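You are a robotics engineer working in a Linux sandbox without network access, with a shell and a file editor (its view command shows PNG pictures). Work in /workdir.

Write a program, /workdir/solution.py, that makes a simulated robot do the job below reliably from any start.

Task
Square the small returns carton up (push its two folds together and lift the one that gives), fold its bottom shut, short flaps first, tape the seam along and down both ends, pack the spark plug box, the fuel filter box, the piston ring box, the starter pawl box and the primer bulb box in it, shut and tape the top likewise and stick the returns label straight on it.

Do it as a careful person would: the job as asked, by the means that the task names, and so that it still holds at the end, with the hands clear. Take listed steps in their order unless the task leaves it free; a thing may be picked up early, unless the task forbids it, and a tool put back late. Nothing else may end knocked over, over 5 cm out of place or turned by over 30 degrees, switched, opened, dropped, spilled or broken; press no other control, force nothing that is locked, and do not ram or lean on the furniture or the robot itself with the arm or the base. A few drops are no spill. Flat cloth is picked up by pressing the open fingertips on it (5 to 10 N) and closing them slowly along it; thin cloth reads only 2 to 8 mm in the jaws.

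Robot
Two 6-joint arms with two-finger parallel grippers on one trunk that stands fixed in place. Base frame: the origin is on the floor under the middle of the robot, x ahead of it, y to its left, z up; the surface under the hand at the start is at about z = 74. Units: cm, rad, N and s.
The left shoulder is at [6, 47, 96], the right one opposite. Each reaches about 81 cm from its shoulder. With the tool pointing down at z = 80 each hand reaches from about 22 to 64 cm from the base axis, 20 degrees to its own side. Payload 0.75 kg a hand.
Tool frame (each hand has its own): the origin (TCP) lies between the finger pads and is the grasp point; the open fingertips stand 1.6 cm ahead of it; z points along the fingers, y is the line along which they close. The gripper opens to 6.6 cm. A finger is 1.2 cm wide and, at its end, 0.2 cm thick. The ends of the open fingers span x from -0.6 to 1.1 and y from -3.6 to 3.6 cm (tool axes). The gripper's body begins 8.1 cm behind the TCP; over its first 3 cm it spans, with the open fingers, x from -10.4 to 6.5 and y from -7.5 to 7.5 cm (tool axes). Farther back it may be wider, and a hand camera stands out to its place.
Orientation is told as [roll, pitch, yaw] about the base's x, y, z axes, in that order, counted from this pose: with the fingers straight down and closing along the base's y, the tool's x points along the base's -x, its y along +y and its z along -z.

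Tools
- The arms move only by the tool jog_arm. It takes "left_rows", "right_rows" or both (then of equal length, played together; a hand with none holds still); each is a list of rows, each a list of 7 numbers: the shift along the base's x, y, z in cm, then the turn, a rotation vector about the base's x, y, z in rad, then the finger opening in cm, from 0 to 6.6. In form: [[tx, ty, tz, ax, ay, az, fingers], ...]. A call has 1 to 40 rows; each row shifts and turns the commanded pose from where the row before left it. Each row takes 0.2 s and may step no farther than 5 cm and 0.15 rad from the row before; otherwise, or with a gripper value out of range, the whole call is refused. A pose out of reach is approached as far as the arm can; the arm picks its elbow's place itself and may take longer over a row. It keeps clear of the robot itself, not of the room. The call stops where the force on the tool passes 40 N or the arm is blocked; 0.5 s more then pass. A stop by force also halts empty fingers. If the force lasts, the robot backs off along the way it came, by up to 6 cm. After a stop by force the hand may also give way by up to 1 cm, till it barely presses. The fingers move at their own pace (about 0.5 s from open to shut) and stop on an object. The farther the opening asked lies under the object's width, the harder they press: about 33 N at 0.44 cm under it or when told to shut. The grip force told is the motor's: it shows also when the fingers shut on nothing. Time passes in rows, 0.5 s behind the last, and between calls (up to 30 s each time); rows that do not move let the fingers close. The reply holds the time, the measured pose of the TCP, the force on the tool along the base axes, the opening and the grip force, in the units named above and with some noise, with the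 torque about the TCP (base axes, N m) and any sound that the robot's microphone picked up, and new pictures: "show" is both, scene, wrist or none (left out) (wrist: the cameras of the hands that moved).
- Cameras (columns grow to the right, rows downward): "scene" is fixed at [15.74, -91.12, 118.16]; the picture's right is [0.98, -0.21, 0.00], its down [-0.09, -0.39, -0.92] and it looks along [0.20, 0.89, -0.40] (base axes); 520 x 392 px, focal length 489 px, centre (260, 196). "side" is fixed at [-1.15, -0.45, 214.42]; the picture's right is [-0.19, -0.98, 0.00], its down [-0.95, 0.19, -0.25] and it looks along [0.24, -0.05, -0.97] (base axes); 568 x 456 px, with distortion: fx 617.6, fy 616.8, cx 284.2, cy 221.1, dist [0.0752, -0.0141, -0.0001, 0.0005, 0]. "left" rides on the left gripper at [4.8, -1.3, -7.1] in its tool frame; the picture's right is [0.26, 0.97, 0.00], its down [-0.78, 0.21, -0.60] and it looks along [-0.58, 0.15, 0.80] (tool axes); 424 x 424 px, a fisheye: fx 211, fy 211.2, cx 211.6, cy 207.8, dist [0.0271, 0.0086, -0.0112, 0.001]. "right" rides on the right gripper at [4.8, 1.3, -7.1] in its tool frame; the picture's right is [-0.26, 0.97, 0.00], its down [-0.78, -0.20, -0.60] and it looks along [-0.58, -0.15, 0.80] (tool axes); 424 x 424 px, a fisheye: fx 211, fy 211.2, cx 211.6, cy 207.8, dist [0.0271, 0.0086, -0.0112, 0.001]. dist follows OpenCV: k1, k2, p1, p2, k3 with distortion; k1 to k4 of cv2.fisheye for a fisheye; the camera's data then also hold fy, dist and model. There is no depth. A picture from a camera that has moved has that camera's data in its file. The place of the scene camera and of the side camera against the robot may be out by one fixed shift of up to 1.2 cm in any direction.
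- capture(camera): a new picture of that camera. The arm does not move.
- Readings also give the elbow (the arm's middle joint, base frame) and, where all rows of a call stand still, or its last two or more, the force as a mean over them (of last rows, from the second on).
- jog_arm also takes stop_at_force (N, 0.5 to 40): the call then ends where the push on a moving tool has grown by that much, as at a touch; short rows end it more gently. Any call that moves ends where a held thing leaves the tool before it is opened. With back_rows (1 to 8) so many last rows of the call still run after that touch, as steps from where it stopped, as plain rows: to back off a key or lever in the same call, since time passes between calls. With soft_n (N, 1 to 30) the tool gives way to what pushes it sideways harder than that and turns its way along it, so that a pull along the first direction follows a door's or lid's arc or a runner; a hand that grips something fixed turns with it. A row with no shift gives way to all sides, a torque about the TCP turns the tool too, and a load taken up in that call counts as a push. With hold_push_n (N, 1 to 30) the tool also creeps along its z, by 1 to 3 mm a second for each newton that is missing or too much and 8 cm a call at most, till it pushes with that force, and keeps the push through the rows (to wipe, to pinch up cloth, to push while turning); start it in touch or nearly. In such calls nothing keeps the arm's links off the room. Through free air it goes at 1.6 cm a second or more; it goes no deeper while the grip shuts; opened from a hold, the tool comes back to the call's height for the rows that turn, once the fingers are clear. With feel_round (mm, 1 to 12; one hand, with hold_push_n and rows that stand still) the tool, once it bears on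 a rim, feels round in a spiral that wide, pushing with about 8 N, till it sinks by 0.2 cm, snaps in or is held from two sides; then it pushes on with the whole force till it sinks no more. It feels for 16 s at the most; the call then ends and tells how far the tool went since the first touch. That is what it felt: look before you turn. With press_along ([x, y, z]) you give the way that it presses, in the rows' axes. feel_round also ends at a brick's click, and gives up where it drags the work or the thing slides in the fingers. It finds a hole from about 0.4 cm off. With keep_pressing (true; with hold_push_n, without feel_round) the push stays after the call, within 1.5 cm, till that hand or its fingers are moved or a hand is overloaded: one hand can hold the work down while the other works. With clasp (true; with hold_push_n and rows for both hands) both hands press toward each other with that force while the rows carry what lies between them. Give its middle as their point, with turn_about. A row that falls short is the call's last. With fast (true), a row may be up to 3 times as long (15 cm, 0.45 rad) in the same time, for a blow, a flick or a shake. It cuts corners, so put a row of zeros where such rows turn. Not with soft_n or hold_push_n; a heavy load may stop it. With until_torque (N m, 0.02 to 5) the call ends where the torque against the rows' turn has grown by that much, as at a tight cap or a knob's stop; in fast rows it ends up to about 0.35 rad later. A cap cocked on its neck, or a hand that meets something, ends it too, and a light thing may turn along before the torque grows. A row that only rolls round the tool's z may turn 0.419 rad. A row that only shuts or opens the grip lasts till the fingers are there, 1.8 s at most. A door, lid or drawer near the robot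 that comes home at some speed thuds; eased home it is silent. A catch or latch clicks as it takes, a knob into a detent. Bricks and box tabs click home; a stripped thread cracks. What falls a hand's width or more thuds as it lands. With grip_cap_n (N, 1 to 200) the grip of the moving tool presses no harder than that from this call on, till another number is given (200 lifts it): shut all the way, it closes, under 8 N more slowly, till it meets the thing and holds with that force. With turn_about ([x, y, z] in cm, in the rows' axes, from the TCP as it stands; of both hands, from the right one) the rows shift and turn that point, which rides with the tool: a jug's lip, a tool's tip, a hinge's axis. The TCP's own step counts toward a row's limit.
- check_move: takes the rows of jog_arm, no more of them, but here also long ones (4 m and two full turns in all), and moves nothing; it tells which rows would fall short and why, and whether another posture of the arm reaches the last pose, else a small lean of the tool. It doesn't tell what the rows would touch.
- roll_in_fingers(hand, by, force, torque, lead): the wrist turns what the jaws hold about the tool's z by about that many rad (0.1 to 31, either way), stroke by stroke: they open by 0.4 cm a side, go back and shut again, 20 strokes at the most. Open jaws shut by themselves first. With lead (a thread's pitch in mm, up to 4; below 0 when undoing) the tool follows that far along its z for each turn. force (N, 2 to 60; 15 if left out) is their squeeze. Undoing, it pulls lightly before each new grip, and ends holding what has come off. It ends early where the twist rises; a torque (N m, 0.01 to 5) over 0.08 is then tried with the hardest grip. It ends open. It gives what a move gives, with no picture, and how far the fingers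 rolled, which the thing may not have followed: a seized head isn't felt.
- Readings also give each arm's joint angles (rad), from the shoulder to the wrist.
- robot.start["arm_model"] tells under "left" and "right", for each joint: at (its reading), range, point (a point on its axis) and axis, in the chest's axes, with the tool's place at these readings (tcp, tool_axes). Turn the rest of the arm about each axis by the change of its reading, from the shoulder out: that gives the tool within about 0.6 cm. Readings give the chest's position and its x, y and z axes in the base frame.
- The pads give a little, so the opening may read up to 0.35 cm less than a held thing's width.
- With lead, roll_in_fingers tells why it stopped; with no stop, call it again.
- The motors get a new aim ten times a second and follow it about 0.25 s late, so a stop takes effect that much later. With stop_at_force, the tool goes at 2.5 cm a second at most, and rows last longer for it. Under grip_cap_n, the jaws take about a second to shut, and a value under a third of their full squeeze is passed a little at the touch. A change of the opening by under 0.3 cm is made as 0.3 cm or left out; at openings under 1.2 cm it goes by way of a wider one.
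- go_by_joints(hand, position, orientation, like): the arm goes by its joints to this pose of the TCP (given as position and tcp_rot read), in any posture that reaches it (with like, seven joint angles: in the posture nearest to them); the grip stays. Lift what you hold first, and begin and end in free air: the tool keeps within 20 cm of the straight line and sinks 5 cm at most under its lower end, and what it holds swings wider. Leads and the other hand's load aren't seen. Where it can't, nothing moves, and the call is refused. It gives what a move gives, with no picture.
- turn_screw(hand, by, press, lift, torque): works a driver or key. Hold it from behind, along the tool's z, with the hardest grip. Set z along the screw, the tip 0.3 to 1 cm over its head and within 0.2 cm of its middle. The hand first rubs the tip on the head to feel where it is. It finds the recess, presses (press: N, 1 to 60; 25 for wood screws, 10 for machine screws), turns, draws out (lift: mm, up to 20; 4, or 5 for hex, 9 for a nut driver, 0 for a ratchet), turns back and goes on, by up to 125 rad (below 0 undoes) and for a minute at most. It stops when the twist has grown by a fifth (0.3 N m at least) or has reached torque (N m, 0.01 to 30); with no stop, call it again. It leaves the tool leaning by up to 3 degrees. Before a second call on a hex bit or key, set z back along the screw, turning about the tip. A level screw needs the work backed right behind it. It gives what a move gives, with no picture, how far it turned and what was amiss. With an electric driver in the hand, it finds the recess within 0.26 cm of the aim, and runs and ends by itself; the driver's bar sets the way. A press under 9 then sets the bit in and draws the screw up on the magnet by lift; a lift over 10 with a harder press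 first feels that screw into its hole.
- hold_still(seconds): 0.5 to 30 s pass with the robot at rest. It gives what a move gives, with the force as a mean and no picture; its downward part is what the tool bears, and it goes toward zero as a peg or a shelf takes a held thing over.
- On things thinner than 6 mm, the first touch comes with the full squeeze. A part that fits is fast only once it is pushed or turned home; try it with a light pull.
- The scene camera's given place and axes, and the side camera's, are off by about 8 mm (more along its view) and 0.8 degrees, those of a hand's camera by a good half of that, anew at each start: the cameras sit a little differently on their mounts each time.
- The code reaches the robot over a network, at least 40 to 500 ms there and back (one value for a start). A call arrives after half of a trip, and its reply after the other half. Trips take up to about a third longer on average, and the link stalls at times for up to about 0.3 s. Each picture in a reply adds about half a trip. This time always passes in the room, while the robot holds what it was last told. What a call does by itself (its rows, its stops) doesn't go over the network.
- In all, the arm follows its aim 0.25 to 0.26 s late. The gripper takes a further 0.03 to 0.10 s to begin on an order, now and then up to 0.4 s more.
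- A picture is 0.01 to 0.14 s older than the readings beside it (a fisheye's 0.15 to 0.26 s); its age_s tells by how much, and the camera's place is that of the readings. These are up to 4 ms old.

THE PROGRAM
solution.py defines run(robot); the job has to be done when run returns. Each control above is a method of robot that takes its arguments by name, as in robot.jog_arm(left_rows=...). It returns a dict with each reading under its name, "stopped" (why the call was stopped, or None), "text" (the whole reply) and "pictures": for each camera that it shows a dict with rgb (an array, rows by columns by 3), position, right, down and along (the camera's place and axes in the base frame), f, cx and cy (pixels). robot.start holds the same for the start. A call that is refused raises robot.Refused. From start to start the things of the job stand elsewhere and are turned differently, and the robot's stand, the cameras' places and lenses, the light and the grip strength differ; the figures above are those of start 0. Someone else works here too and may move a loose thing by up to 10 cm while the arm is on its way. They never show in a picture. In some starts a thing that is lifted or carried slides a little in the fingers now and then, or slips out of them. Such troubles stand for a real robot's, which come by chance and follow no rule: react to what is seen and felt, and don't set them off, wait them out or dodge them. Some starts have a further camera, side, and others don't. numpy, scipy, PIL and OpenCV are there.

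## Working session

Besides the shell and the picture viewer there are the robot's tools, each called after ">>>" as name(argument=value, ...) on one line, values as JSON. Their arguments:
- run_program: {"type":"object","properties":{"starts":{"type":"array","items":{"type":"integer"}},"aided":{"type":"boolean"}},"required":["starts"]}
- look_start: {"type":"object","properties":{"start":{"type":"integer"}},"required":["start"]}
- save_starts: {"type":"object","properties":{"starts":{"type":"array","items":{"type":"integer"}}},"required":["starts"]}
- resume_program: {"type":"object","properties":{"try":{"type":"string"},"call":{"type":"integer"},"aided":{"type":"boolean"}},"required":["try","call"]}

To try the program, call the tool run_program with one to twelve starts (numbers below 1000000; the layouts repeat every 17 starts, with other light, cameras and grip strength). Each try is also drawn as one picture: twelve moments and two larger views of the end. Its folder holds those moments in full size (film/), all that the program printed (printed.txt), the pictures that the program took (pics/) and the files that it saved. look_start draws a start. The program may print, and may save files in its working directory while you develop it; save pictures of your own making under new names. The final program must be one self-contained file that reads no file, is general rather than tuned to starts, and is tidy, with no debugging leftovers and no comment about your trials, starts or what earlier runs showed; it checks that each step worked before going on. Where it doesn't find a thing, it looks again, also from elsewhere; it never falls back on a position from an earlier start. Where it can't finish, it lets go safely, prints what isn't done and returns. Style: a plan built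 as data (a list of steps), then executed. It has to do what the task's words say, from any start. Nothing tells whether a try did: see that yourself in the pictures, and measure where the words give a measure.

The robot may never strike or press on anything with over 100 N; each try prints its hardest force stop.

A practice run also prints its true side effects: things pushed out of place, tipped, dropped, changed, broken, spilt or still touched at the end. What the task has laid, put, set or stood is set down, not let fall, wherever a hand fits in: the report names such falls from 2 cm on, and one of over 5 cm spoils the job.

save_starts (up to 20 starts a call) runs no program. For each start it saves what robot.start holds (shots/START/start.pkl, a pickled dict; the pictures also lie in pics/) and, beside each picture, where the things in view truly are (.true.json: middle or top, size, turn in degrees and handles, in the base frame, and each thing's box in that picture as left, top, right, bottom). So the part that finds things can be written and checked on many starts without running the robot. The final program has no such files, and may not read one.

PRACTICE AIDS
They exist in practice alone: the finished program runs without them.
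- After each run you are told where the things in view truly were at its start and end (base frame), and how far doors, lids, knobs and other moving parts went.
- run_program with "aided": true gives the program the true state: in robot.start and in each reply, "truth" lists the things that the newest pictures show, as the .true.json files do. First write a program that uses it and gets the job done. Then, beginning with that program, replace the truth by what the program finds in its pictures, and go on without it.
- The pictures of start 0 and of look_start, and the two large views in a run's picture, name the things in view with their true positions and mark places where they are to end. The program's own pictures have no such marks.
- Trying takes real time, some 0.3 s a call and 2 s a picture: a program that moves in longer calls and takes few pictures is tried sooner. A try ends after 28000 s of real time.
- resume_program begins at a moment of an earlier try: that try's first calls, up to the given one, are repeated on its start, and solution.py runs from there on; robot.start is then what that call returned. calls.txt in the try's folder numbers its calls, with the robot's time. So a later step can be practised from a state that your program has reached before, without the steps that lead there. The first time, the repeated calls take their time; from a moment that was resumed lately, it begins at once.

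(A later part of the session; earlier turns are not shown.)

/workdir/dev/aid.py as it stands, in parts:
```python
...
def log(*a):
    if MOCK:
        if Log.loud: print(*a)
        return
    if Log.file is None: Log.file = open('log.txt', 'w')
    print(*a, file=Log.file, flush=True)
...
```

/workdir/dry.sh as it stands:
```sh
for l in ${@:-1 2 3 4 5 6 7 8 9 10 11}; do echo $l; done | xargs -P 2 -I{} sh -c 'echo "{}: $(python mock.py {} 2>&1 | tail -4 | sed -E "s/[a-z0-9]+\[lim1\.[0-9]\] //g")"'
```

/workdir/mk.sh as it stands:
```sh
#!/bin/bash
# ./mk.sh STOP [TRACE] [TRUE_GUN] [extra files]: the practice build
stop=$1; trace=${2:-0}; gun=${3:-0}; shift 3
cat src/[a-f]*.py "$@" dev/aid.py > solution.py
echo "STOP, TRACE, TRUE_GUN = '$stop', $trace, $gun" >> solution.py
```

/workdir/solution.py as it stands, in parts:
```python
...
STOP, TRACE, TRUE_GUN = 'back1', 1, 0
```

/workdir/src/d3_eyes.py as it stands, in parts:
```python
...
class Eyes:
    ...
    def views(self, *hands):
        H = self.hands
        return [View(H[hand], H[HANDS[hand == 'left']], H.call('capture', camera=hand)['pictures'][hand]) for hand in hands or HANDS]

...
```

>>> run_program(starts=[1,2,3,7,10,12,13,16], aided=true)

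```text
start 1: the program ran to its end; ended at 102 s after 51 calls; force stops 1, the hardest at 40 N; side effects: rt carton right bottom is still touched; picture: runs/059_start1/film.png
truly, at the start (base frame, cm): small returns carton middle [41.2, 9.1, 74.4], turned -101.0 degrees; spark plug box middle [42.3, 30.4, 75.4], turned -99.0 degrees; small returns carton inside top [36.8, 9.9, 82.0], turned -101.0 degrees; fuel filter box middle [34.1, 49.3, 75.7], turned 3.0 degrees; piston ring box middle [31.2, -24.3, 75.0], turned 103.0 degrees; starter pawl box middle [35.1, -42.3, 75.2], turned -14.0 degrees; primer bulb box middle [41.1, -24.6, 75.6], turned -73.0 degrees; returns label middle [53.1, 40.4, 81.5], turned -114.0 degrees; small returns carton back wall middle [38.2, -5.6, 75.3], turned to 178.0 degrees (shut 90.0, open 0.0); small returns carton back bottom flap middle [29.5, -3.9, 75.3], turned to 0.0 degrees (shut 90.0, open 0.0); small returns carton left bottom flap middle [33.5, 14.2, 75.0], turned to 0.0 degrees (shut 90.0, open 0.0); small returns carton left wall middle [41.8, 12.5, 75.0], turned to 2.0 degrees (shut 90.0, open 0.0); small returns carton back top flap middle [46.9, -7.4, 75.3], turned to 0.0 degrees (shut 90.0, open 0.0); small returns carton front bottom flap middle [32.4, 10.8, 74.4], turned to 0.0 degrees (shut 90.0, open 0.0); small returns carton left top flap middle [50.2, 10.8, 75.0], turned to 0.0 degrees (shut 90.0, open 0.0); small returns carton front top flap middle [49.9, 7.3, 74.4], turned to 0.0 degrees (shut 90.0, open 0.0)
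truly, at the end (base frame, cm): small returns carton middle [41.4, 4.6, 79.0], turned -88.0 degrees; spark plug box middle [42.3, 30.4, 75.4], turned -99.0 degrees; small returns carton inside top [37.1, 7.7, 86.2], turned -88.0 degrees; fuel filter box middle [34.1, 49.3, 75.7], turned 3.0 degrees; piston ring box middle [31.2, -24.3, 75.0], turned 103.0 degrees; starter pawl box middle [35.1, -42.3, 75.2], turned -14.0 degrees; primer bulb box middle [41.1, -24.6, 75.6], turned -73.0 degrees; returns label middle [53.1, 40.4, 81.5], turned -114.0 degrees; small returns carton right wall middle [42.2, -11.9, 87.4], turned to 5.8 degrees (shut 90.0, open 0.0); small returns carton back wall middle [42.0, -8.2, 87.0], turned to 174.2 degrees (shut 90.0, open 0.0); small returns carton right bottom flap middle [33.7, -12.1, 87.6], turned to 0.3 degrees (shut 90.0, open 0.0); small returns carton right top flap middle [50.7, -11.6, 87.1], turned to -0.1 degrees (shut 90.0, open 0.0); small returns carton back bottom flap middle [33.2, -8.4, 87.2], turned to 0.1 degrees (shut 90.0, open 0.0); small returns carton left wall middle [41.3, 8.3, 78.6], turned to 5.8 degrees (shut 90.0, open 0.0); small returns carton back top flap middle [50.9, -7.9, 86.7], turned to 0.1 degrees (shut 90.0, open 0.0); small returns carton left top flap middle [49.8, 8.6, 78.4], turned to -0.1 degrees (shut 90.0, open 0.0)
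truly, parts that move: small returns carton back wall turns from 90 (shut) to 0 (open) degrees: 178 at the start, 174.2 to 178 on the way, 174.2 at the end; small returns carton back bottom flap turns from 90 (shut) to 0 (open) degrees: 0 at the start, 0 to 0.1 on the way, 0.1 at the end; small returns carton left bottom flap turns from 90 (shut) to 0 (open) degrees: 0 at the start, 0 to 0 on the way, 0 at the end; small returns carton left wall turns from 90 (shut) to 0 (open) degrees: 2 at the start, 2 to 5.8 on the way, 5.8 at the end; small returns carton back top flap turns from 90 (shut) to 0 (open) degrees: 0 at the start, 0 to 0.1 on the way, 0.1 at the end; small returns carton front bottom flap turns from 90 (shut) to 0 (open) degrees: 0 at the start, 0 to 0.1 on the way, 0.1 at the end; small returns carton left top flap turns from 90 (shut) to 0 (open) degrees: 0 at the start, -0.1 to 0 on the way, -0.1 at the end; small returns carton front top flap turns from 90 (shut) to 0 (open) degrees: 0 at the start, 0 to 0 on the way, 0 at the end
get rea[mat [42.  6.]] 
FAILED open #51: Stopped('stopped in row 13 (right hand): the force on the tool passed its limit at 40 N (the readings are from after the stop); the commanded pose is now the measured one') #49 stopped in row 13 (right hand): the force on the tool passed  END open #51 t102

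start 2: the program ran to its end; ended at 479 s after 208 calls; force stops 0; side effects: none; picture: runs/059_start2/film.png
truly, at the start (base frame, cm): small returns carton middle [44.4, 3.9, 74.4], turned -104.0 degrees; spark plug box middle [42.3, 27.4, 75.3], turned 0.0 degrees; small returns carton inside top [40.1, 5.0, 82.0], turned -104.0 degrees; fuel filter box middle [36.3, 40.3, 75.7], turned 101.0 degrees; piston ring box middle [32.3, -28.7, 75.0], turned -71.0 degrees; starter pawl box middle [37.2, -44.4, 75.2], turned -83.0 degrees; primer bulb box middle [41.4, -25.3, 75.6], turned -69.0 degrees; returns label middle [57.6, 35.9, 81.5], turned -70.0 degrees; small returns carton back bottom flap middle [32.2, -8.4, 75.3], turned to 0.0 degrees (shut 90.0, open 0.0); small returns carton right bottom flap middle [31.7, -11.9, 74.6], turned to -0.0 degrees (shut 90.0, open 0.0); small returns carton back wall middle [40.8, -10.6, 75.3], turned to 178.0 degrees (shut 90.0, open 0.0); small returns carton back top flap middle [49.4, -12.8, 75.3], turned to 0.0 degrees (shut 90.0, open 0.0); small returns carton front bottom flap middle [35.8, 6.1, 74.4], turned to 0.0 degrees (shut 90.0, open 0.0); small returns carton left bottom flap middle [37.0, 9.4, 75.0], turned to 0.0 degrees (shut 90.0, open 0.0); small returns carton left wall middle [45.3, 7.3, 75.0], turned to 2.0 degrees (shut 90.0, open 0.0); small returns carton front top flap middle [53.0, 1.8, 74.4], turned to 0.0 degrees (shut 90.0, open 0.0)
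truly, at the end (base frame, cm): small returns carton middle [35.5, -1.0, 86.8], turned -57.0 degrees; spark plug box middle [42.3, 27.4, 75.3], turned 0.0 degrees; small returns carton inside top [41.9, 3.2, 91.3], turned -57.0 degrees; fuel filter box middle [36.3, 40.3, 75.7], turned 101.0 degrees; piston ring box middle [32.3, -28.7, 75.0], turned -71.0 degrees; starter pawl box middle [37.2, -44.4, 75.2], turned -83.0 degrees; primer bulb box middle [41.4, -25.3, 75.6], turned -69.0 degrees; returns label middle [57.6, 35.9, 81.5], turned -70.0 degrees; small returns carton left bottom flap middle [38.0, 9.0, 91.5], turned to 91.1 degrees (shut 90.0, open 0.0); small returns carton left wall middle [36.0, 12.3, 86.8], turned to 87.4 degrees (shut 90.0, open 0.0); small returns carton front bottom flap middle [38.7, 1.1, 91.9], turned to 90.3 degrees (shut 90.0, open 0.0); small returns carton right bottom flap middle [46.3, -3.2, 91.3], turned to 92.7 degrees (shut 90.0, open 0.0); small returns carton back bottom flap middle [45.5, 4.7, 91.9], turned to 90.4 degrees (shut 90.0, open 0.0); small returns carton right wall middle [48.2, -6.5, 86.8], turned to 87.4 degrees (shut 90.0, open 0.0); small returns carton left top flap middle [36.0, 12.3, 78.4], turned to 0.0 degrees (shut 90.0, open 0.0); small returns carton back wall middle [48.7, 6.8, 86.8], turned to 92.6 degrees (shut 90.0, open 0.0)
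truly, parts that move: small returns carton back bottom flap turns from 90 (shut) to 0 (open) degrees: 0 at the start, 0 to 90.4 on the way, 90.4 at the end; small returns carton right bottom flap turns from 90 (shut) to 0 (open) degrees: -0 at the start, -0 to 152.8 on the way, 92.7 at the end; small returns carton back wall turns from 90 (shut) to 0 (open) degrees: 178 at the start, 46.7 to 178 on the way, 92.6 at the end; small returns carton back top flap turns from 90 (shut) to 0 (open) degrees: 0 at the start, 0 to 3.1 on the way, 3 at the end; small returns carton front bottom flap turns from 90 (shut) to 0 (open) degrees: 0 at the start, 0 to 90.4 on the way, 90.3 at the end; small returns carton left bottom flap turns from 90 (shut) to 0 (open) degrees: 0 at the start, 0 to 149.5 on the way, 91.1 at the end; small returns carton left wall turns from 90 (shut) to 0 (open) degrees: 2 at the start, 2 to 133.3 on the way, 87.4 at the end; small returns carton front top flap turns from 90 (shut) to 0 (open) degrees: 0 at the start, 0 to 1.6 on the way, 1.6 at the end
get rea[mat [48.  1.]] stand[a74] square[a97] short1[a89/86/90; a88/91/93] swing[a87] long1[a87/53/50] tape1[GUN MISSEEN [ 0.2 -0.7  0.2] s0.40] back1[GUN MISSEEN [ 0.2 -0.7  0.4] s0.37] END back1 #208 t478

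start 3: the program ran to its end; ended at 408 s after 191 calls; force stops 0; side effects: none; picture: runs/059_start3/film.png
truly, at the start (base frame, cm): small returns carton middle [36.3, 9.3, 74.4], turned -87.0 degrees; spark plug box middle [26.2, 36.3, 75.3], turned 157.0 degrees; small returns carton inside top [31.9, 9.1, 82.0], turned -87.0 degrees; fuel filter box middle [36.2, 43.5, 75.7], turned -115.0 degrees; piston ring box middle [38.4, -43.6, 75.0], turned -100.0 degrees; starter pawl box middle [23.6, -29.5, 75.2], turned -80.0 degrees; primer bulb box middle [31.8, -22.7, 75.6], turned -105.0 degrees; returns label middle [48.6, 39.1, 81.5], turned -90.0 degrees; label feeder middle [51.2, 39.1, 77.7], turned -90.0 degrees; small returns carton left top flap middle [44.6, 13.2, 75.0], turned to 0.0 degrees (shut 90.0, open 0.0); small returns carton back bottom flap middle [28.2, -6.1, 75.3], turned to 0.0 degrees (shut 90.0, open 0.0); small returns carton left wall middle [36.2, 12.8, 75.0], turned to 2.0 degrees (shut 90.0, open 0.0); small returns carton back wall middle [37.0, -5.7, 75.3], turned to 178.0 degrees (shut 90.0, open 0.0); small returns carton front top flap middle [45.2, 9.7, 74.4], turned to 0.0 degrees (shut 90.0, open 0.0); small returns carton left bottom flap middle [27.7, 12.4, 75.0], turned to 0.0 degrees (shut 90.0, open 0.0); small returns carton back top flap middle [45.9, -5.3, 75.3], turned to 0.0 degrees (shut 90.0, open 0.0)
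truly, at the end (base frame, cm): small returns carton middle [29.3, -1.9, 86.8], turned -55.0 degrees; spark plug box middle [26.2, 36.3, 75.3], turned 157.0 degrees; small returns carton inside top [35.6, 2.5, 91.3], turned -55.0 degrees; fuel filter box middle [36.2, 43.5, 75.7], turned -115.0 degrees; piston ring box middle [38.4, -43.6, 75.0], turned -100.0 degrees; starter pawl box middle [23.6, -29.5, 75.2], turned -80.0 degrees; primer bulb box middle [31.8, -22.7, 75.6], turned -105.0 degrees; returns label middle [48.6, 39.1, 81.5], turned -90.0 degrees; small returns carton left bottom flap middle [31.4, 8.2, 91.4], turned to 92.5 degrees (shut 90.0, open 0.0); small returns carton left wall middle [29.3, 11.4, 86.8], turned to 87.4 degrees (shut 90.0, open 0.0); small returns carton front bottom flap middle [32.4, 0.3, 91.9], turned to 90.3 degrees (shut 90.0, open 0.0); small returns carton right bottom flap middle [40.1, -3.7, 91.5], turned to 90.2 degrees (shut 90.0, open 0.0); small returns carton back bottom flap middle [39.1, 4.2, 91.9], turned to 90.3 degrees (shut 90.0, open 0.0); small returns carton right wall middle [42.2, -6.9, 86.8], turned to 87.4 degrees (shut 90.0, open 0.0); small returns carton back wall middle [42.2, 6.4, 86.8], turned to 92.6 degrees (shut 90.0, open 0.0); small returns carton left top flap middle [29.3, 11.4, 78.4], turned to 0.0 degrees (shut 90.0, open 0.0)
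truly, parts that move: small returns carton left top flap turns from 90 (shut) to 0 (open) degrees: 0 at the start, 0 to 0 on the way, 0 at the end; small returns carton back bottom flap turns from 90 (shut) to 0 (open) degrees: 0 at the start, -1.5 to 90.3 on the way, 90.3 at the end; small returns carton left wall turns from 90 (shut) to 0 (open) degrees: 2 at the start, 2 to 132.6 on the way, 87.4 at the end; small returns carton back wall turns from 90 (shut) to 0 (open) degrees: 178 at the start, 47.4 to 178 on the way, 92.6 at the end; small returns carton front top flap turns from 90 (shut) to 0 (open) degrees: 0 at the start, 0 to 2.1 on the way, 1.5 at the end; small returns carton left bottom flap turns from 90 (shut) to 0 (open) degrees: 0 at the start, 0 to 152.5 on the way, 92.5 at the end; small returns carton back top flap turns from 90 (shut) to 0 (open) degrees: 0 at the start, 0 to 1.2 on the way, 0.1 at the end; small returns carton front bottom flap turns from 90 (shut) to 0 (open) degrees: 0 at the start, -1.4 to 90.4 on the way, 90.3 at the end
get rea[mat [37.  6.]] stand[a73] square[a97] short1[a91/93/88] swing[a87] long1[a88/45/50] tape1[GUN MISSEEN [ 0.1 -0.4  0.4] s0.41] END back1 #191 t408

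start 7: the program ran to its end; ended at 93 s after 50 calls; force stops 1, the hardest at 40 N; side effects: none; picture: runs/059_start7/film.png
truly, at the start (base frame, cm): small returns carton middle [41.7, 0.2, 74.4], turned -72.0 degrees; spark plug box middle [35.0, 43.2, 75.3], turned 165.0 degrees; small returns carton inside top [37.4, -1.2, 82.1], turned -72.0 degrees; fuel filter box middle [29.5, 34.4, 75.7], turned 8.0 degrees; piston ring box middle [24.3, -25.4, 75.0], turned 45.0 degrees; starter pawl box middle [25.9, -40.3, 75.2], turned -37.0 degrees; primer bulb box middle [33.8, -28.0, 75.6], turned -103.0 degrees; returns label middle [49.0, 34.7, 81.5], turned -88.0 degrees; small returns carton back bottom flap middle [37.7, -16.8, 75.3], turned to 0.0 degrees (shut 90.0, open 0.0); small returns carton front bottom flap middle [33.2, -2.5, 74.4], turned to 0.0 degrees (shut 90.0, open 0.0); small returns carton left bottom flap middle [32.5, 1.0, 75.0], turned to 0.0 degrees (shut 90.0, open 0.0); small returns carton back wall middle [46.2, -14.1, 75.3], turned to 178.0 degrees (shut 90.0, open 0.0); small returns carton left wall middle [40.6, 3.5, 75.0], turned to 2.0 degrees (shut 90.0, open 0.0); small returns carton back top flap middle [54.7, -11.5, 75.3], turned to 0.0 degrees (shut 90.0, open 0.0); small returns carton front top flap middle [50.1, 2.8, 74.4], turned to 0.0 degrees (shut 90.0, open 0.0); small returns carton left top flap middle [48.7, 6.1, 75.0], turned to 0.0 degrees (shut 90.0, open 0.0)
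truly, at the end (base frame, cm): small returns carton middle [36.8, 9.2, 74.4], turned -90.0 degrees; spark plug box middle [35.0, 43.2, 75.3], turned 165.0 degrees; small returns carton inside top [32.3, 9.2, 82.0], turned -90.0 degrees; fuel filter box middle [29.5, 34.4, 75.7], turned 8.0 degrees; piston ring box middle [24.3, -25.4, 75.0], turned 45.0 degrees; starter pawl box middle [25.9, -40.3, 75.2], turned -37.0 degrees; primer bulb box middle [33.2, -28.1, 75.6], turned -95.0 degrees; returns label middle [49.0, 34.7, 81.5], turned -88.0 degrees; small returns carton left wall middle [36.8, 12.7, 75.0], turned to 2.0 degrees (shut 90.0, open 0.0); small returns carton right wall middle [36.7, -9.3, 74.6], turned to 2.0 degrees (shut 90.0, open 0.0); small returns carton left bottom flap middle [28.3, 12.8, 75.0], turned to 0.0 degrees (shut 90.0, open 0.0); small returns carton right bottom flap middle [28.2, -9.2, 74.6], turned to 0.1 degrees (shut 90.0, open 0.0); small returns carton back wall middle [36.7, -5.8, 75.3], turned to 178.0 degrees (shut 90.0, open 0.0); small returns carton left top flap middle [45.3, 12.7, 75.0], turned to 0.0 degrees (shut 90.0, open 0.0); small returns carton right top flap middle [45.2, -9.3, 74.6], turned to -0.0 degrees (shut 90.0, open 0.0); small returns carton back bottom flap middle [27.8, -5.7, 75.3], turned to 0.0 degrees (shut 90.0, open 0.0)
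truly, parts that move: small returns carton back bottom flap turns from 90 (shut) to 0 (open) degrees: 0 at the start, 0 to 0 on the way, 0 at the end; small returns carton front bottom flap turns from 90 (shut) to 0 (open) degrees: 0 at the start, 0 to 0.1 on the way, 0.1 at the end; small returns carton left bottom flap turns from 90 (shut) to 0 (open) degrees: 0 at the start, 0 to 0 on the way, 0 at the end; small returns carton back wall turns from 90 (shut) to 0 (open) degrees: 178 at the start, 178 to 178 on the way, 178 at the end; small returns carton left wall turns from 90 (shut) to 0 (open) degrees: 2 at the start, 2 to 2 on the way, 2 at the end; small returns carton back top flap turns from 90 (shut) to 0 (open) degrees: 0 at the start, 0 to 0 on the way, 0 at the end; small returns carton front top flap turns from 90 (shut) to 0 (open) degrees: 0 at the start, 0 to 0 on the way, 0 at the end; small returns carton left top flap turns from 90 (shut) to 0 (open) degrees: 0 at the start, 0 to 0 on the way, 0 at the end
get rea[mat [38.  1.]] 
FAILED open #50: Stopped('stopped in row 5 (left hand): the force on the tool passed its limit at 40 N (the readings are from after the stop); the commanded pose is now the measured one') #48 stopped in row 5 (left hand): the force on the tool passed i  END open #50 t93

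start 10: the program ran to its end; ended at 86 s after 50 calls; force stops 1, the hardest at 44 N; side effects: none; picture: runs/059_start10/film.png
truly, at the start (base frame, cm): spark plug box middle [37.8, 34.9, 75.3], turned 106.0 degrees; small returns carton inside top [42.1, 8.0, 82.0], turned -108.0 degrees; fuel filter box middle [31.4, 31.0, 75.7], turned -97.0 degrees; piston ring box middle [34.5, -25.6, 75.0], turned -96.0 degrees; starter pawl box middle [45.4, -49.0, 75.2], turned -117.0 degrees; primer bulb box middle [51.5, -24.9, 75.6], turned -64.0 degrees; returns label middle [47.6, 37.8, 81.5], turned -115.0 degrees; small returns carton back bottom flap middle [33.2, -4.9, 75.3], turned to 0.0 degrees (shut 90.0, open 0.0); small returns carton right bottom flap middle [32.4, -8.3, 74.6], turned to -0.0 degrees (shut 90.0, open 0.0); small returns carton back wall middle [41.6, -7.7, 75.3], turned to 178.0 degrees (shut 90.0, open 0.0); small returns carton front bottom flap middle [37.9, 9.3, 74.4], turned to 0.0 degrees (shut 90.0, open 0.0); label feeder middle [50.0, 36.7, 77.7], turned -115.0 degrees; small returns carton left bottom flap middle [39.4, 12.6, 75.0], turned to 0.0 degrees (shut 90.0, open 0.0); small returns carton back top flap middle [50.0, -10.5, 75.3], turned to 0.0 degrees (shut 90.0, open 0.0); small returns carton left wall middle [47.4, 9.9, 75.0], turned to 2.0 degrees (shut 90.0, open 0.0); small returns carton front top flap middle [54.7, 3.8, 74.4], turned to 0.0 degrees (shut 90.0, open 0.0)
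truly, at the end (base frame, cm): small returns carton middle [43.1, 9.6, 74.4], turned -91.0 degrees; spark plug box middle [37.8, 34.9, 75.3], turned 106.0 degrees; small returns carton inside top [38.7, 9.7, 82.0], turned -91.0 degrees; fuel filter box middle [31.4, 31.0, 75.7], turned -97.0 degrees; piston ring box middle [34.5, -25.6, 75.0], turned -96.0 degrees; starter pawl box middle [45.4, -49.0, 75.2], turned -117.0 degrees; primer bulb box middle [51.5, -24.9, 75.6], turned -64.0 degrees; returns label middle [47.6, 37.8, 81.5], turned -115.0 degrees; small returns carton left wall middle [43.2, 13.1, 75.0], turned to 2.0 degrees (shut 90.0, open 0.0); small returns carton right wall middle [42.8, -8.9, 74.6], turned to 2.0 degrees (shut 90.0, open 0.0); small returns carton left top flap middle [51.7, 13.0, 75.0], turned to 0.0 degrees (shut 90.0, open 0.0); small returns carton left bottom flap middle [34.7, 13.3, 75.0], turned to 0.0 degrees (shut 90.0, open 0.0); small returns carton back wall middle [42.8, -5.4, 75.3], turned to 178.0 degrees (shut 90.0, open 0.0); small returns carton right top flap middle [51.3, -9.1, 74.6], turned to -0.0 degrees (shut 90.0, open 0.0); small returns carton right bottom flap middle [34.3, -8.8, 74.6], turned to 0.1 degrees (shut 90.0, open 0.0); small returns carton front top flap middle [52.0, 9.4, 74.4], turned to 0.1 degrees (shut 90.0, open 0.0)
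truly, parts that move: small returns carton back bottom flap turns from 90 (shut) to 0 (open) degrees: 0 at the start, 0 to 0 on the way, 0 at the end; small returns carton right bottom flap turns from 90 (shut) to 0 (open) degrees: -0 at the start, -0 to 0.1 on the way, 0.1 at the end; small returns carton back wall turns from 90 (shut) to 0 (open) degrees: 178 at the start, 178 to 178 on the way, 178 at the end; small returns carton front bottom flap turns from 90 (shut) to 0 (open) degrees: 0 at the start, 0 to 0.1 on the way, 0.1 at the end; small returns carton left bottom flap turns from 90 (shut) to 0 (open) degrees: 0 at the start, 0 to 0 on the way, 0 at the end; small returns carton back top flap turns from 90 (shut) to 0 (open) degrees: 0 at the start, 0 to 0 on the way, 0 at the end; small returns carton left wall turns from 90 (shut) to 0 (open) degrees: 2 at the start, 2 to 2 on the way, 2 at the end; small returns carton front top flap turns from 90 (shut) to 0 (open) degrees: 0 at the start, 0 to 0.1 on the way, 0.1 at the end
get rea[mat [48.  1.]] 
FAILED open #50: Stopped('stopped in row 9 (left hand): the force on the tool passed its limit at 44 N (the readings are from after the stop); the commanded pose is now the measured one') #48 stopped in row 9 (left hand): the force on the tool passed i  END open #50 t86

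start 12: the program ran to its end; ended at 508 s after 203 calls; force stops 0; side effects: none; picture: runs/059_start12/film.png
truly, at the start (base frame, cm): small returns carton middle [46.9, 3.4, 74.4], turned -99.0 degrees; spark plug box middle [33.7, 37.6, 75.3], turned 95.0 degrees; small returns carton inside top [42.5, 4.1, 82.0], turned -99.0 degrees; fuel filter box middle [43.1, 39.8, 75.7], turned 118.0 degrees; piston ring box middle [33.6, -28.5, 75.0], turned -3.0 degrees; starter pawl box middle [36.0, -36.9, 75.2], turned -170.0 degrees; primer bulb box middle [35.7, -45.6, 75.6], turned 133.0 degrees; returns label middle [62.3, 34.2, 81.5], turned -98.0 degrees; small returns carton back bottom flap middle [35.7, -10.0, 75.3], turned to 0.0 degrees (shut 90.0, open 0.0); small returns carton right bottom flap middle [35.5, -13.5, 74.6], turned to -0.0 degrees (shut 90.0, open 0.0); small returns carton back wall middle [44.4, -11.4, 75.3], turned to 178.0 degrees (shut 90.0, open 0.0); small returns carton left bottom flap middle [39.0, 8.2, 75.0], turned to 0.0 degrees (shut 90.0, open 0.0); small returns carton front bottom flap middle [38.1, 4.8, 74.4], turned to 0.0 degrees (shut 90.0, open 0.0); small returns carton left wall middle [47.4, 6.8, 75.0], turned to 2.0 degrees (shut 90.0, open 0.0); small returns carton back top flap middle [53.2, -12.9, 75.3], turned to 0.0 degrees (shut 90.0, open 0.0); small returns carton left top flap middle [55.8, 5.5, 75.0], turned to 0.0 degrees (shut 90.0, open 0.0)
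truly, at the end (base frame, cm): small returns carton middle [35.3, -1.7, 86.8], turned -57.0 degrees; spark plug box middle [33.7, 37.6, 75.3], turned 95.0 degrees; small returns carton inside top [41.8, 2.4, 91.3], turned -57.0 degrees; fuel filter box middle [43.1, 39.8, 75.7], turned 118.0 degrees; piston ring box middle [33.6, -28.5, 75.0], turned -3.0 degrees; starter pawl box middle [36.0, -36.9, 75.2], turned -170.0 degrees; primer bulb box middle [35.7, -45.6, 75.6], turned 133.0 degrees; returns label middle [62.3, 34.2, 81.5], turned -98.0 degrees; small returns carton left bottom flap middle [37.9, 8.3, 91.5], turned to 90.7 degrees (shut 90.0, open 0.0); small returns carton left wall middle [36.0, 11.6, 86.8], turned to 87.5 degrees (shut 90.0, open 0.0); small returns carton front bottom flap middle [38.5, 0.4, 91.9], turned to 90.3 degrees (shut 90.0, open 0.0); small returns carton right bottom flap middle [46.1, -4.0, 91.3], turned to 92.9 degrees (shut 90.0, open 0.0); small returns carton back bottom flap middle [45.4, 4.0, 91.9], turned to 90.4 degrees (shut 90.0, open 0.0); small returns carton right wall middle [48.0, -7.2, 86.8], turned to 87.5 degrees (shut 90.0, open 0.0); small returns carton left top flap middle [36.0, 11.6, 78.4], turned to 0.0 degrees (shut 90.0, open 0.0); small returns carton back wall middle [48.6, 6.0, 86.8], turned to 92.5 degrees (shut 90.0, open 0.0)
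truly, parts that move: small returns carton back bottom flap turns from 90 (shut) to 0 (open) degrees: 0 at the start, -1.5 to 90.4 on the way, 90.4 at the end; small returns carton right bottom flap turns from 90 (shut) to 0 (open) degrees: -0 at the start, -0 to 153.2 on the way, 92.9 at the end; small returns carton back wall turns from 90 (shut) to 0 (open) degrees: 178 at the start, 46.9 to 178 on the way, 92.5 at the end; small returns carton left bottom flap turns from 90 (shut) to 0 (open) degrees: 0 at the start, 0 to 145.7 on the way, 90.7 at the end; small returns carton front bottom flap turns from 90 (shut) to 0 (open) degrees: 0 at the start, -1.4 to 90.4 on the way, 90.3 at the end; small returns carton left wall turns from 90 (shut) to 0 (open) degrees: 2 at the start, 2 to 133.1 on the way, 87.5 at the end; small returns carton back top flap turns from 90 (shut) to 0 (open) degrees: 0 at the start, -0.3 to 1.9 on the way, -0.3 at the end; small returns carton left top flap turns from 90 (shut) to 0 (open) degrees: 0 at the start, 0 to 0 on the way, 0 at the end
get rea[mat [47.  1.]] stand[a73] square[a97] short1[a90/88/92; MISSEEN [ 0.4 -0.3] yaw-3 ang2 flap-2 s0.40; a90/89/93] swing[a87] long1[a87/53/50] END back1 #203 t508

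start 13: the program ran to its end; ended at 461 s after 207 calls; force stops 0; side effects: none; picture: runs/059_start13/film.png
truly, at the start (base frame, cm): spark plug box middle [33.6, 31.4, 75.3], turned 58.0 degrees; small returns carton inside top [39.9, 3.4, 82.0], turned -74.0 degrees; fuel filter box middle [47.8, 33.1, 75.7], turned 40.0 degrees; piston ring box middle [34.9, -24.6, 75.0], turned 81.0 degrees; starter pawl box middle [35.5, -43.7, 75.2], turned -138.0 degrees; primer bulb box middle [37.3, -32.5, 75.6], turned 146.0 degrees; returns label middle [61.8, 31.7, 81.5], turned -59.0 degrees; small returns carton back bottom flap middle [39.7, -12.2, 75.3], turned to 0.0 degrees (shut 90.0, open 0.0); small returns carton left bottom flap middle [35.1, 5.7, 75.0], turned to 0.0 degrees (shut 90.0, open 0.0); small returns carton right bottom flap middle [41.0, -15.5, 74.6], turned to -0.0 degrees (shut 90.0, open 0.0); small returns carton left wall middle [43.3, 8.0, 75.0], turned to 2.0 degrees (shut 90.0, open 0.0); small returns carton front bottom flap middle [35.7, 2.2, 74.4], turned to 0.0 degrees (shut 90.0, open 0.0); small returns carton back wall middle [48.3, -9.8, 75.3], turned to 178.0 degrees (shut 90.0, open 0.0); small returns carton right wall middle [49.2, -13.2, 74.6], turned to 2.0 degrees (shut 90.0, open 0.0); small returns carton left top flap middle [51.4, 10.3, 75.0], turned to 0.0 degrees (shut 90.0, open 0.0); small returns carton front top flap middle [52.8, 7.0, 74.4], turned to 0.0 degrees (shut 90.0, open 0.0)
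truly, at the end (base frame, cm): small returns carton middle [35.4, -2.0, 86.8], turned -57.0 degrees; spark plug box middle [33.6, 31.4, 75.3], turned 58.0 degrees; small returns carton inside top [41.8, 2.2, 91.3], turned -57.0 degrees; fuel filter box middle [47.8, 33.1, 75.7], turned 40.0 degrees; piston ring box middle [34.8, -24.6, 75.0], turned 82.0 degrees; starter pawl box middle [35.5, -43.7, 75.2], turned -138.0 degrees; primer bulb box middle [37.3, -32.5, 75.6], turned 146.0 degrees; returns label middle [61.8, 31.7, 81.5], turned -59.0 degrees; small returns carton left bottom flap middle [37.8, 8.1, 91.5], turned to 90.5 degrees (shut 90.0, open 0.0); small returns carton left wall middle [35.9, 11.4, 86.8], turned to 87.7 degrees (shut 90.0, open 0.0); small returns carton front bottom flap middle [38.6, 0.1, 91.9], turned to 90.3 degrees (shut 90.0, open 0.0); small returns carton right bottom flap middle [46.1, -4.1, 91.4], turned to 92.0 degrees (shut 90.0, open 0.0); small returns carton back bottom flap middle [45.4, 3.9, 91.9], turned to 90.4 degrees (shut 90.0, open 0.0); small returns carton right wall middle [48.1, -7.3, 86.8], turned to 87.7 degrees (shut 90.0, open 0.0); small returns carton left top flap middle [35.9, 11.4, 78.4], turned to 0.0 degrees (shut 90.0, open 0.0); small returns carton back wall middle [48.6, 6.0, 86.8], turned to 92.3 degrees (shut 90.0, open 0.0)
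truly, parts that move: small returns carton back bottom flap turns from 90 (shut) to 0 (open) degrees: 0 at the start, -1.5 to 90.4 on the way, 90.4 at the end; small returns carton left bottom flap turns from 90 (shut) to 0 (open) degrees: 0 at the start, 0 to 148.1 on the way, 90.5 at the end; small returns carton right bottom flap turns from 90 (shut) to 0 (open) degrees: -0 at the start, -0 to 151.6 on the way, 92 at the end; small returns carton left wall turns from 90 (shut) to 0 (open) degrees: 2 at the start, 2 to 134.6 on the way, 87.7 at the end; small returns carton front bottom flap turns from 90 (shut) to 0 (open) degrees: 0 at the start, -1.4 to 90.4 on the way, 90.3 at the end; small returns carton back wall turns from 90 (shut) to 0 (open) degrees: 178 at the start, 45.4 to 178 on the way, 92.3 at the end; small returns carton right wall turns from 90 (shut) to 0 (open) degrees: 2 at the start, 2 to 134.6 on the way, 87.7 at the end; small returns carton left top flap turns from 90 (shut) to 0 (open) degrees: 0 at the start, 0 to 0 on the way, 0 at the end
get rea[mat [47.  1.]] stand[a75] square[a98] short1[a91/84/89; a91/90/92] swing[a87] long1[a87/50/46] END back1 #207 t461

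start 16: the program ran to its end; ended at 490 s after 199 calls; force stops 0; side effects: none; picture: runs/059_start16/film.png
truly, at the start (base frame, cm): small returns carton middle [39.5, 9.6, 74.4], turned -81.0 degrees; spark plug box middle [33.8, 44.3, 75.3], turned -129.0 degrees; small returns carton inside top [35.1, 8.9, 82.0], turned -81.0 degrees; fuel filter box middle [30.3, 33.6, 75.7], turned 68.0 degrees; piston ring box middle [32.1, -25.6, 75.0], turned -1.0 degrees; starter pawl box middle [32.0, -35.4, 75.2], turned -127.0 degrees; primer bulb box middle [44.3, -21.8, 75.6], turned -61.0 degrees; returns label middle [46.3, 38.0, 81.5], turned -78.0 degrees; small returns carton back bottom flap middle [33.1, -6.6, 75.3], turned to 0.0 degrees (shut 90.0, open 0.0); small returns carton back wall middle [41.9, -5.2, 75.3], turned to 178.0 degrees (shut 90.0, open 0.0); small returns carton back top flap middle [50.6, -3.8, 75.3], turned to 0.0 degrees (shut 90.0, open 0.0); small returns carton front bottom flap middle [30.8, 8.2, 74.4], turned to 0.0 degrees (shut 90.0, open 0.0); small returns carton left bottom flap middle [30.6, 11.8, 75.0], turned to 0.0 degrees (shut 90.0, open 0.0); small returns carton left wall middle [39.0, 13.1, 75.0], turned to 2.0 degrees (shut 90.0, open 0.0); small returns carton front top flap middle [48.3, 11.0, 74.4], turned to 0.0 degrees (shut 90.0, open 0.0); small returns carton left top flap middle [47.4, 14.4, 75.0], turned to 0.0 degrees (shut 90.0, open 0.0)
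truly, at the end (base frame, cm): small returns carton middle [32.6, -1.0, 86.8], turned -57.0 degrees; spark plug box middle [33.8, 44.3, 75.3], turned -129.0 degrees; small returns carton inside top [39.0, 3.2, 91.3], turned -57.0 degrees; fuel filter box middle [30.3, 33.6, 75.7], turned 68.0 degrees; piston ring box middle [32.1, -25.6, 75.0], turned -1.0 degrees; starter pawl box middle [32.0, -35.4, 75.2], turned -127.0 degrees; primer bulb box middle [44.3, -21.8, 75.6], turned -61.0 degrees; returns label middle [46.3, 38.0, 81.5], turned -78.0 degrees; small returns carton left bottom flap middle [35.0, 9.0, 91.4], turned to 91.6 degrees (shut 90.0, open 0.0); small returns carton left wall middle [33.1, 12.3, 86.8], turned to 87.4 degrees (shut 90.0, open 0.0); small returns carton front bottom flap middle [35.8, 1.1, 91.9], turned to 90.4 degrees (shut 90.0, open 0.0); small returns carton right bottom flap middle [43.4, -3.2, 91.3], turned to 92.7 degrees (shut 90.0, open 0.0); small returns carton back bottom flap middle [42.6, 4.7, 91.9], turned to 90.4 degrees (shut 90.0, open 0.0); small returns carton right wall middle [45.3, -6.5, 86.8], turned to 87.4 degrees (shut 90.0, open 0.0); small returns carton left top flap middle [33.1, 12.3, 78.4], turned to 0.0 degrees (shut 90.0, open 0.0); small returns carton back wall middle [45.8, 6.8, 86.8], turned to 92.6 degrees (shut 90.0, open 0.0)
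truly, parts that move: small returns carton back bottom flap turns from 90 (shut) to 0 (open) degrees: 0 at the start, -1.3 to 90.4 on the way, 90.4 at the end; small returns carton back wall turns from 90 (shut) to 0 (open) degrees: 178 at the start, 45.4 to 178 on the way, 92.6 at the end; small returns carton back top flap turns from 90 (shut) to 0 (open) degrees: 0 at the start, 0 to 1.6 on the way, 0.5 at the end; small returns carton front bottom flap turns from 90 (shut) to 0 (open) degrees: 0 at the start, -1.3 to 90.4 on the way, 90.4 at the end; small returns carton left bottom flap turns from 90 (shut) to 0 (open) degrees: 0 at the start, 0 to 151.1 on the way, 91.6 at the end; small returns carton left wall turns from 90 (shut) to 0 (open) degrees: 2 at the start, 2 to 134.6 on the way, 87.4 at the end; small returns carton front top flap turns from 90 (shut) to 0 (open) degrees: 0 at the start, -0.3 to 1.8 on the way, 1 at the end; small returns carton left top flap turns from 90 (shut) to 0 (open) degrees: 0 at the start, 0 to 0 on the way, 0 at the end
get rea[mat [42.  6.]] stand[a74] square[a99] short1[a92/92/86; a91/92/93] swing[a87] long1[a87/53/51] END back1 #199 t490
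```

```bash
cd /workdir
for s in 1 7 10 2 3 12 13 16; do echo "--- $s"; sed -n '/== slide/,/== open/p' runs/059_start$s/log.txt | grep -E '^#.*jog' | tail -n +2 | cut -c1-150 | sed 's/o6.60//g'; done
```

```text
--- 1
#43 t88 jog l[41.3 22.7 75.5] e[0.1 0.  0.1] r0 F[2 1 2] o6.61 r[ 39.9 -17.3  76. ] e[-0.1  0.   0.1] r0 F[-4 -2  3] o6.61  
#44 t90 jog l[41.2 22.6 74.5] e[ 0.  -0.   0.3] r0 F[-4  4  6] o6.61 r[ 40.  -17.4  74.8] e[-0.  -0.   0.1] r0 F[-3 -2  3] o6.61  
#45 t91 jog l[41.5 21.7 74.5] e[0.4 0.6 0.3] r1 F[-2  8  7] o6.61 r[ 40.  -16.   74.4] e[-0.1 -0.2 -0.3] r0 F[-6 -8  6] o6.59  
#46 t95 jog l[42.2 19.5 74.6] e[1.1 2.1 0.3] r2 F[-6 28 16] o6.61 r[ 40.8 -15.8  84.9] e[ 0.7 -0.9 -0.2] r1 F[  3 -12   3] o6.61  
#49 t100 jog l[42.6 19.  75. ] e[ 1.7  5.  -2.5] r17 F[ 0 -1  0] o6.61 r[ 41.8 -14.4  87.4] e[ 1.5 -7.5  1.1] r3 F[ 4  1 -4] o6.61 stopped in row 13 (
--- 7
#43 t85 jog l[37.1 21.3 75.3] e[-0.1 -0.  -0.1] r0 F[0 0 2]  r[ 37.2 -18.8  75.8] e[ 0.1 -0.1 -0.1] r0 F[-3 -1  2]   
#44 t86 jog r[ 36.9 -18.6  75.8] e[-0.2  0.1 -0.1] r0 F[ 2  1 -2]   
#45 t87 jog r[ 37.1 -18.5  76.1] e[0.  0.2 0.1] r1 F[ 3  2 -3]   
#46 t88 jog r[ 37.2 -18.8  76. ] e[ 0.  -0.1  0.1] r0 F[ 4  2 -4]   
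#47 t90 jog l[37.1 21.2 74.6] e[-0.1 -0.2  0.3] r1 F[-5  7 12]  r[ 37.1 -18.9  74.9] e[ 0.  -0.2  0.2] r1 F[-3 -2  2]   
#48 t92 jog l[37.1 21.1 74.5] e[-0.1  1.3  0.3] r1 F[ 1 -1  0]  r[ 37.  -17.4  74.7] e[-0.1 -0.3 -0. ] r0 F[ 1  1 -1]  stopped in row 5 (lef
--- 10
#43 t77 jog l[44.2 21.1 75.6] e[ 0.  -0.   0.2] r0 F[ 2 -1  2]  r[ 43.2 -18.8  75.9] e[-0.  0. -0.] r0 F[-4 -1  3]   
#44 t78 jog l[44.3 21.3 75.4] e[0.1 0.1 0. ] r0 F[0 0 1]   
#45 t79 jog l[44.2 21.2 75.4] e[ 0.  0. -0.] r0 F[ 4  0 -3]   
#46 t80 jog l[44.2 21.1 74.5] e[ 0.  -0.   0.3] r0 F[-6  3  7] o6.56 r[ 43.3 -18.8  74.8] e[0.1 0.1 0. ] r0 F[-4 -2  2]   
#47 t82 jog l[44.3 21.1 74.5] e[0.1 1.4 0.3] r1 F[-19  24  22]  r[ 43.4 -17.2  74.7] e[ 0.1  0.1 -0. ] r0 F[-4 -2  2]   
#48 t84 jog l[44.3 21.  74.5] e[0.2 5.1 0.2] r8 F[ 1 -2  4]  r[ 43.3 -16.5  79.5] e[ 0.  -0.1 -5.6] r18 F[-3 -2  1]  stopped in row 9 (left 
--- 2
#43 t80 jog l[43.4 21.2 75.5] e[-0.  -0.   0.1] r0 F[0 0 2] o6.61 r[ 43.3 -18.7  76. ] e[ 0.1  0.1 -0. ] r0 F[-4 -2  1] o6.61  
#44 t82 jog l[43.5 21.1 74.5] e[ 0.1 -0.1  0.3] r0 F[-8  7 10] o6.53 r[ 43.3 -18.7  74.7] e[ 0.1  0.1 -0. ] r1 F[-4 -1  2] o6.61  
#45 t84 jog l[43.9 20.3 74.5] e[0.4 0.6 0.2] r1 F[-3  8  8] o6.61 r[ 43.5 -17.5  74.7] e[ 0.2 -0.3  0. ] r1 F[-4 -7  3] o6.61  
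#46 t87 jog l[43.9 16.6 74.5] e[0.4 0.7 0.3] r1 F[-2  9  7] o6.61 r[ 43.6 -16.5  85.3] e[ 0.3 -0.1  0.2] r1 F[ 2 -2  2] o6.61  
#49 t93 jog l[43.6 12.7 77.4] e[ 0.1  0.1 -0. ] r0 F[0 1 0] o6.61 r[43.4 -8.4 86.3] e[ 0.1 -0.  -0. ] r0 F[-1 -3 -3] o6.61  
--- 3
#43 t75 jog l[36.5 26.  75.5] e[ 0.1 -0.   0.1] r0 F[0 1 2]  r[ 36.  -14.   75.9] e[-0.1 -0.  -0.1] r0 F[-4 -2  3]   
#44 t76 jog l[36.5 26.  74.5] e[ 0.1 -0.1  0.3] r1 F[-4  6 11]  r[ 36.  -14.   74.7] e[-0.1 -0.  -0. ] r0 F[-2 -2  2]   
#45 t78 jog l[36.9 25.1 74.5] e[0.5 0.6 0.3] r1 F[-2 10 10]  r[ 36.1 -12.7  74.6] e[-0.  -0.3 -0.1] r0 F[-3 -9  8]   
#46 t82 jog l[36.9 21.3 74.7] e[0.5 0.5 0.4] r1 F[-2 11  8]  r[ 36.2 -11.7  85.2] e[ 0.1 -0.2  0.2] r0 F[ 2 -3  0]   
#49 t87 jog l[36.4 17.5 77.6] e[0.1 0.1 0.2] r0 F[0 2 1]  r[36.2 -3.6 86.3] e[-0.  -0.1 -0. ] r0 F[ 0 -2 -2]   
--- 12
#43 t89 jog l[44.1 20.7 75.4] e[ 0. -0.  0.] r0 F[0 0 3] o6.61 r[ 43.8 -19.4  76. ] e[-0.1 -0.1  0.1] r0 F[-4 -1  2] o6.61  
#44 t90 jog l[44.  20.6 74.6] e[-0.  -0.1  0.3] r1 F[-8  4  9] o6.54 r[ 43.9 -19.4  74.8] e[ 0.1 -0.   0.1] r0 F[-3 -2  3] o6.61  
#45 t92 jog l[44.6 19.8 74.5] e[0.6 0.6 0.3] r0 F[-4  9  8] o6.61 r[ 44.1 -18.2  74.7] e[ 0.3 -0.4 -0. ] r1 F[-5 -8  6] o6.61  
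#46 t96 jog l[44.8 16.3 74.6] e[0.7 0.9 0.3] r0 F[-6 13  8] o6.57 r[ 44.3 -17.3  84.8] e[ 0.4 -0.4 -0.3] r1 F[ 2 -2  1] o6.61  
#49 t102 jog l[44.1 12.1 77.5] e[0.1 0.  0. ] r0 F[1 1 0] o6.61 r[44.1 -9.1 86. ] e[ 0.2 -0.3 -0.3] r1 F[-1 -3 -2] o6.61  
--- 13
#43 t76 jog l[43.7 20.9 75.4] e[-0.1  0.3 -0.1] r0 F[0 1 2]  r[ 44.9 -19.2  76.5] e[-0.   0.1  0.5] r1 F[-3 -1  2]   
#44 t77 jog l[43.8 20.5 75.4] e[-0.  -0.1 -0. ] r0 F[-3  2  3]  r[ 44.8 -19.4  75.8] e[-0.2 -0.  -0.1] r1 F[-4 -1  2]   
#45 t78 jog r[ 44.9 -19.3  75.9] e[-0.1  0.  -0.1] r0 F[-2  0 -1]   
#46 t79 jog l[43.7 20.4 74.5] e[-0.1 -0.2  0.3] r0 F[-9  6 11]  r[ 45.  -19.3  74.7] e[ 0.   0.  -0.1] r0 F[-4 -2  2]   
#47 t81 jog l[44.4 19.5 74.5] e[0.6 0.4 0.3] r1 F[-4 10 10]  r[ 45.1 -18.3  74.7] e[ 0.2 -0.6 -0.1] r1 F[-4 -8  5]   
#48 t85 jog l[44.6 16.  74.7] e[0.7 0.6 0.4] r1 F[-4 13 11]  r[ 45.2 -17.3  85. ] e[ 0.3 -0.4 -0.1] r1 F[ 1 -5  4]   
#51 t90 jog l[44.2 12.  77.3] e[ 0.2 -0.1 -0.2] r0 F[2 1 0]  r[44.7 -9.1 86. ] e[ 0.1 -0.2 -0.3] r0 F[-1 -2 -2]   
--- 16
#43 t84 jog l[37.6 25.2 75.4] e[ 0.1  0.1 -0. ] r0 F[0 0 2]  r[ 38.1 -14.7  76.2] e[-0.1  0.1  0.2] r0 F[-3 -2  2]   
#44 t86 jog r[ 38.1 -14.7  76. ] e[-0.1  0.1  0.1] r0 F[-4 -2  2]   
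#45 t87 jog l[37.5 25.1 74.5] e[ 0.  -0.   0.2] r0 F[-7  5 10] o6.53 r[ 38.2 -14.7  74.8] e[0.  0.1 0.1] r0 F[-2 -3  2]   
#46 t89 jog l[38.  24.3 74.5] e[0.5 0.7 0.3] r1 F[-3 11 11]  r[ 38.1 -13.4  74.6] e[ 0.  -0.2 -0.1] r0 F[-3 -9  4]   
#47 t93 jog l[38.2 20.5 74.6] e[0.6 0.6 0.3] r1 F[-4 13 11]  r[ 38.3 -12.4  85.2] e[ 0.2 -0.   0.1] r0 F[ 3 -3  1]   
#50 t99 jog l[37.7 16.7 77.3] e[ 0.1  0.2 -0.1] r0 F[0 2 1]  r[37.9 -4.3 86.2] e[-0.1  0.1 -0.1] r1 F[-1 -3 -2]   
```

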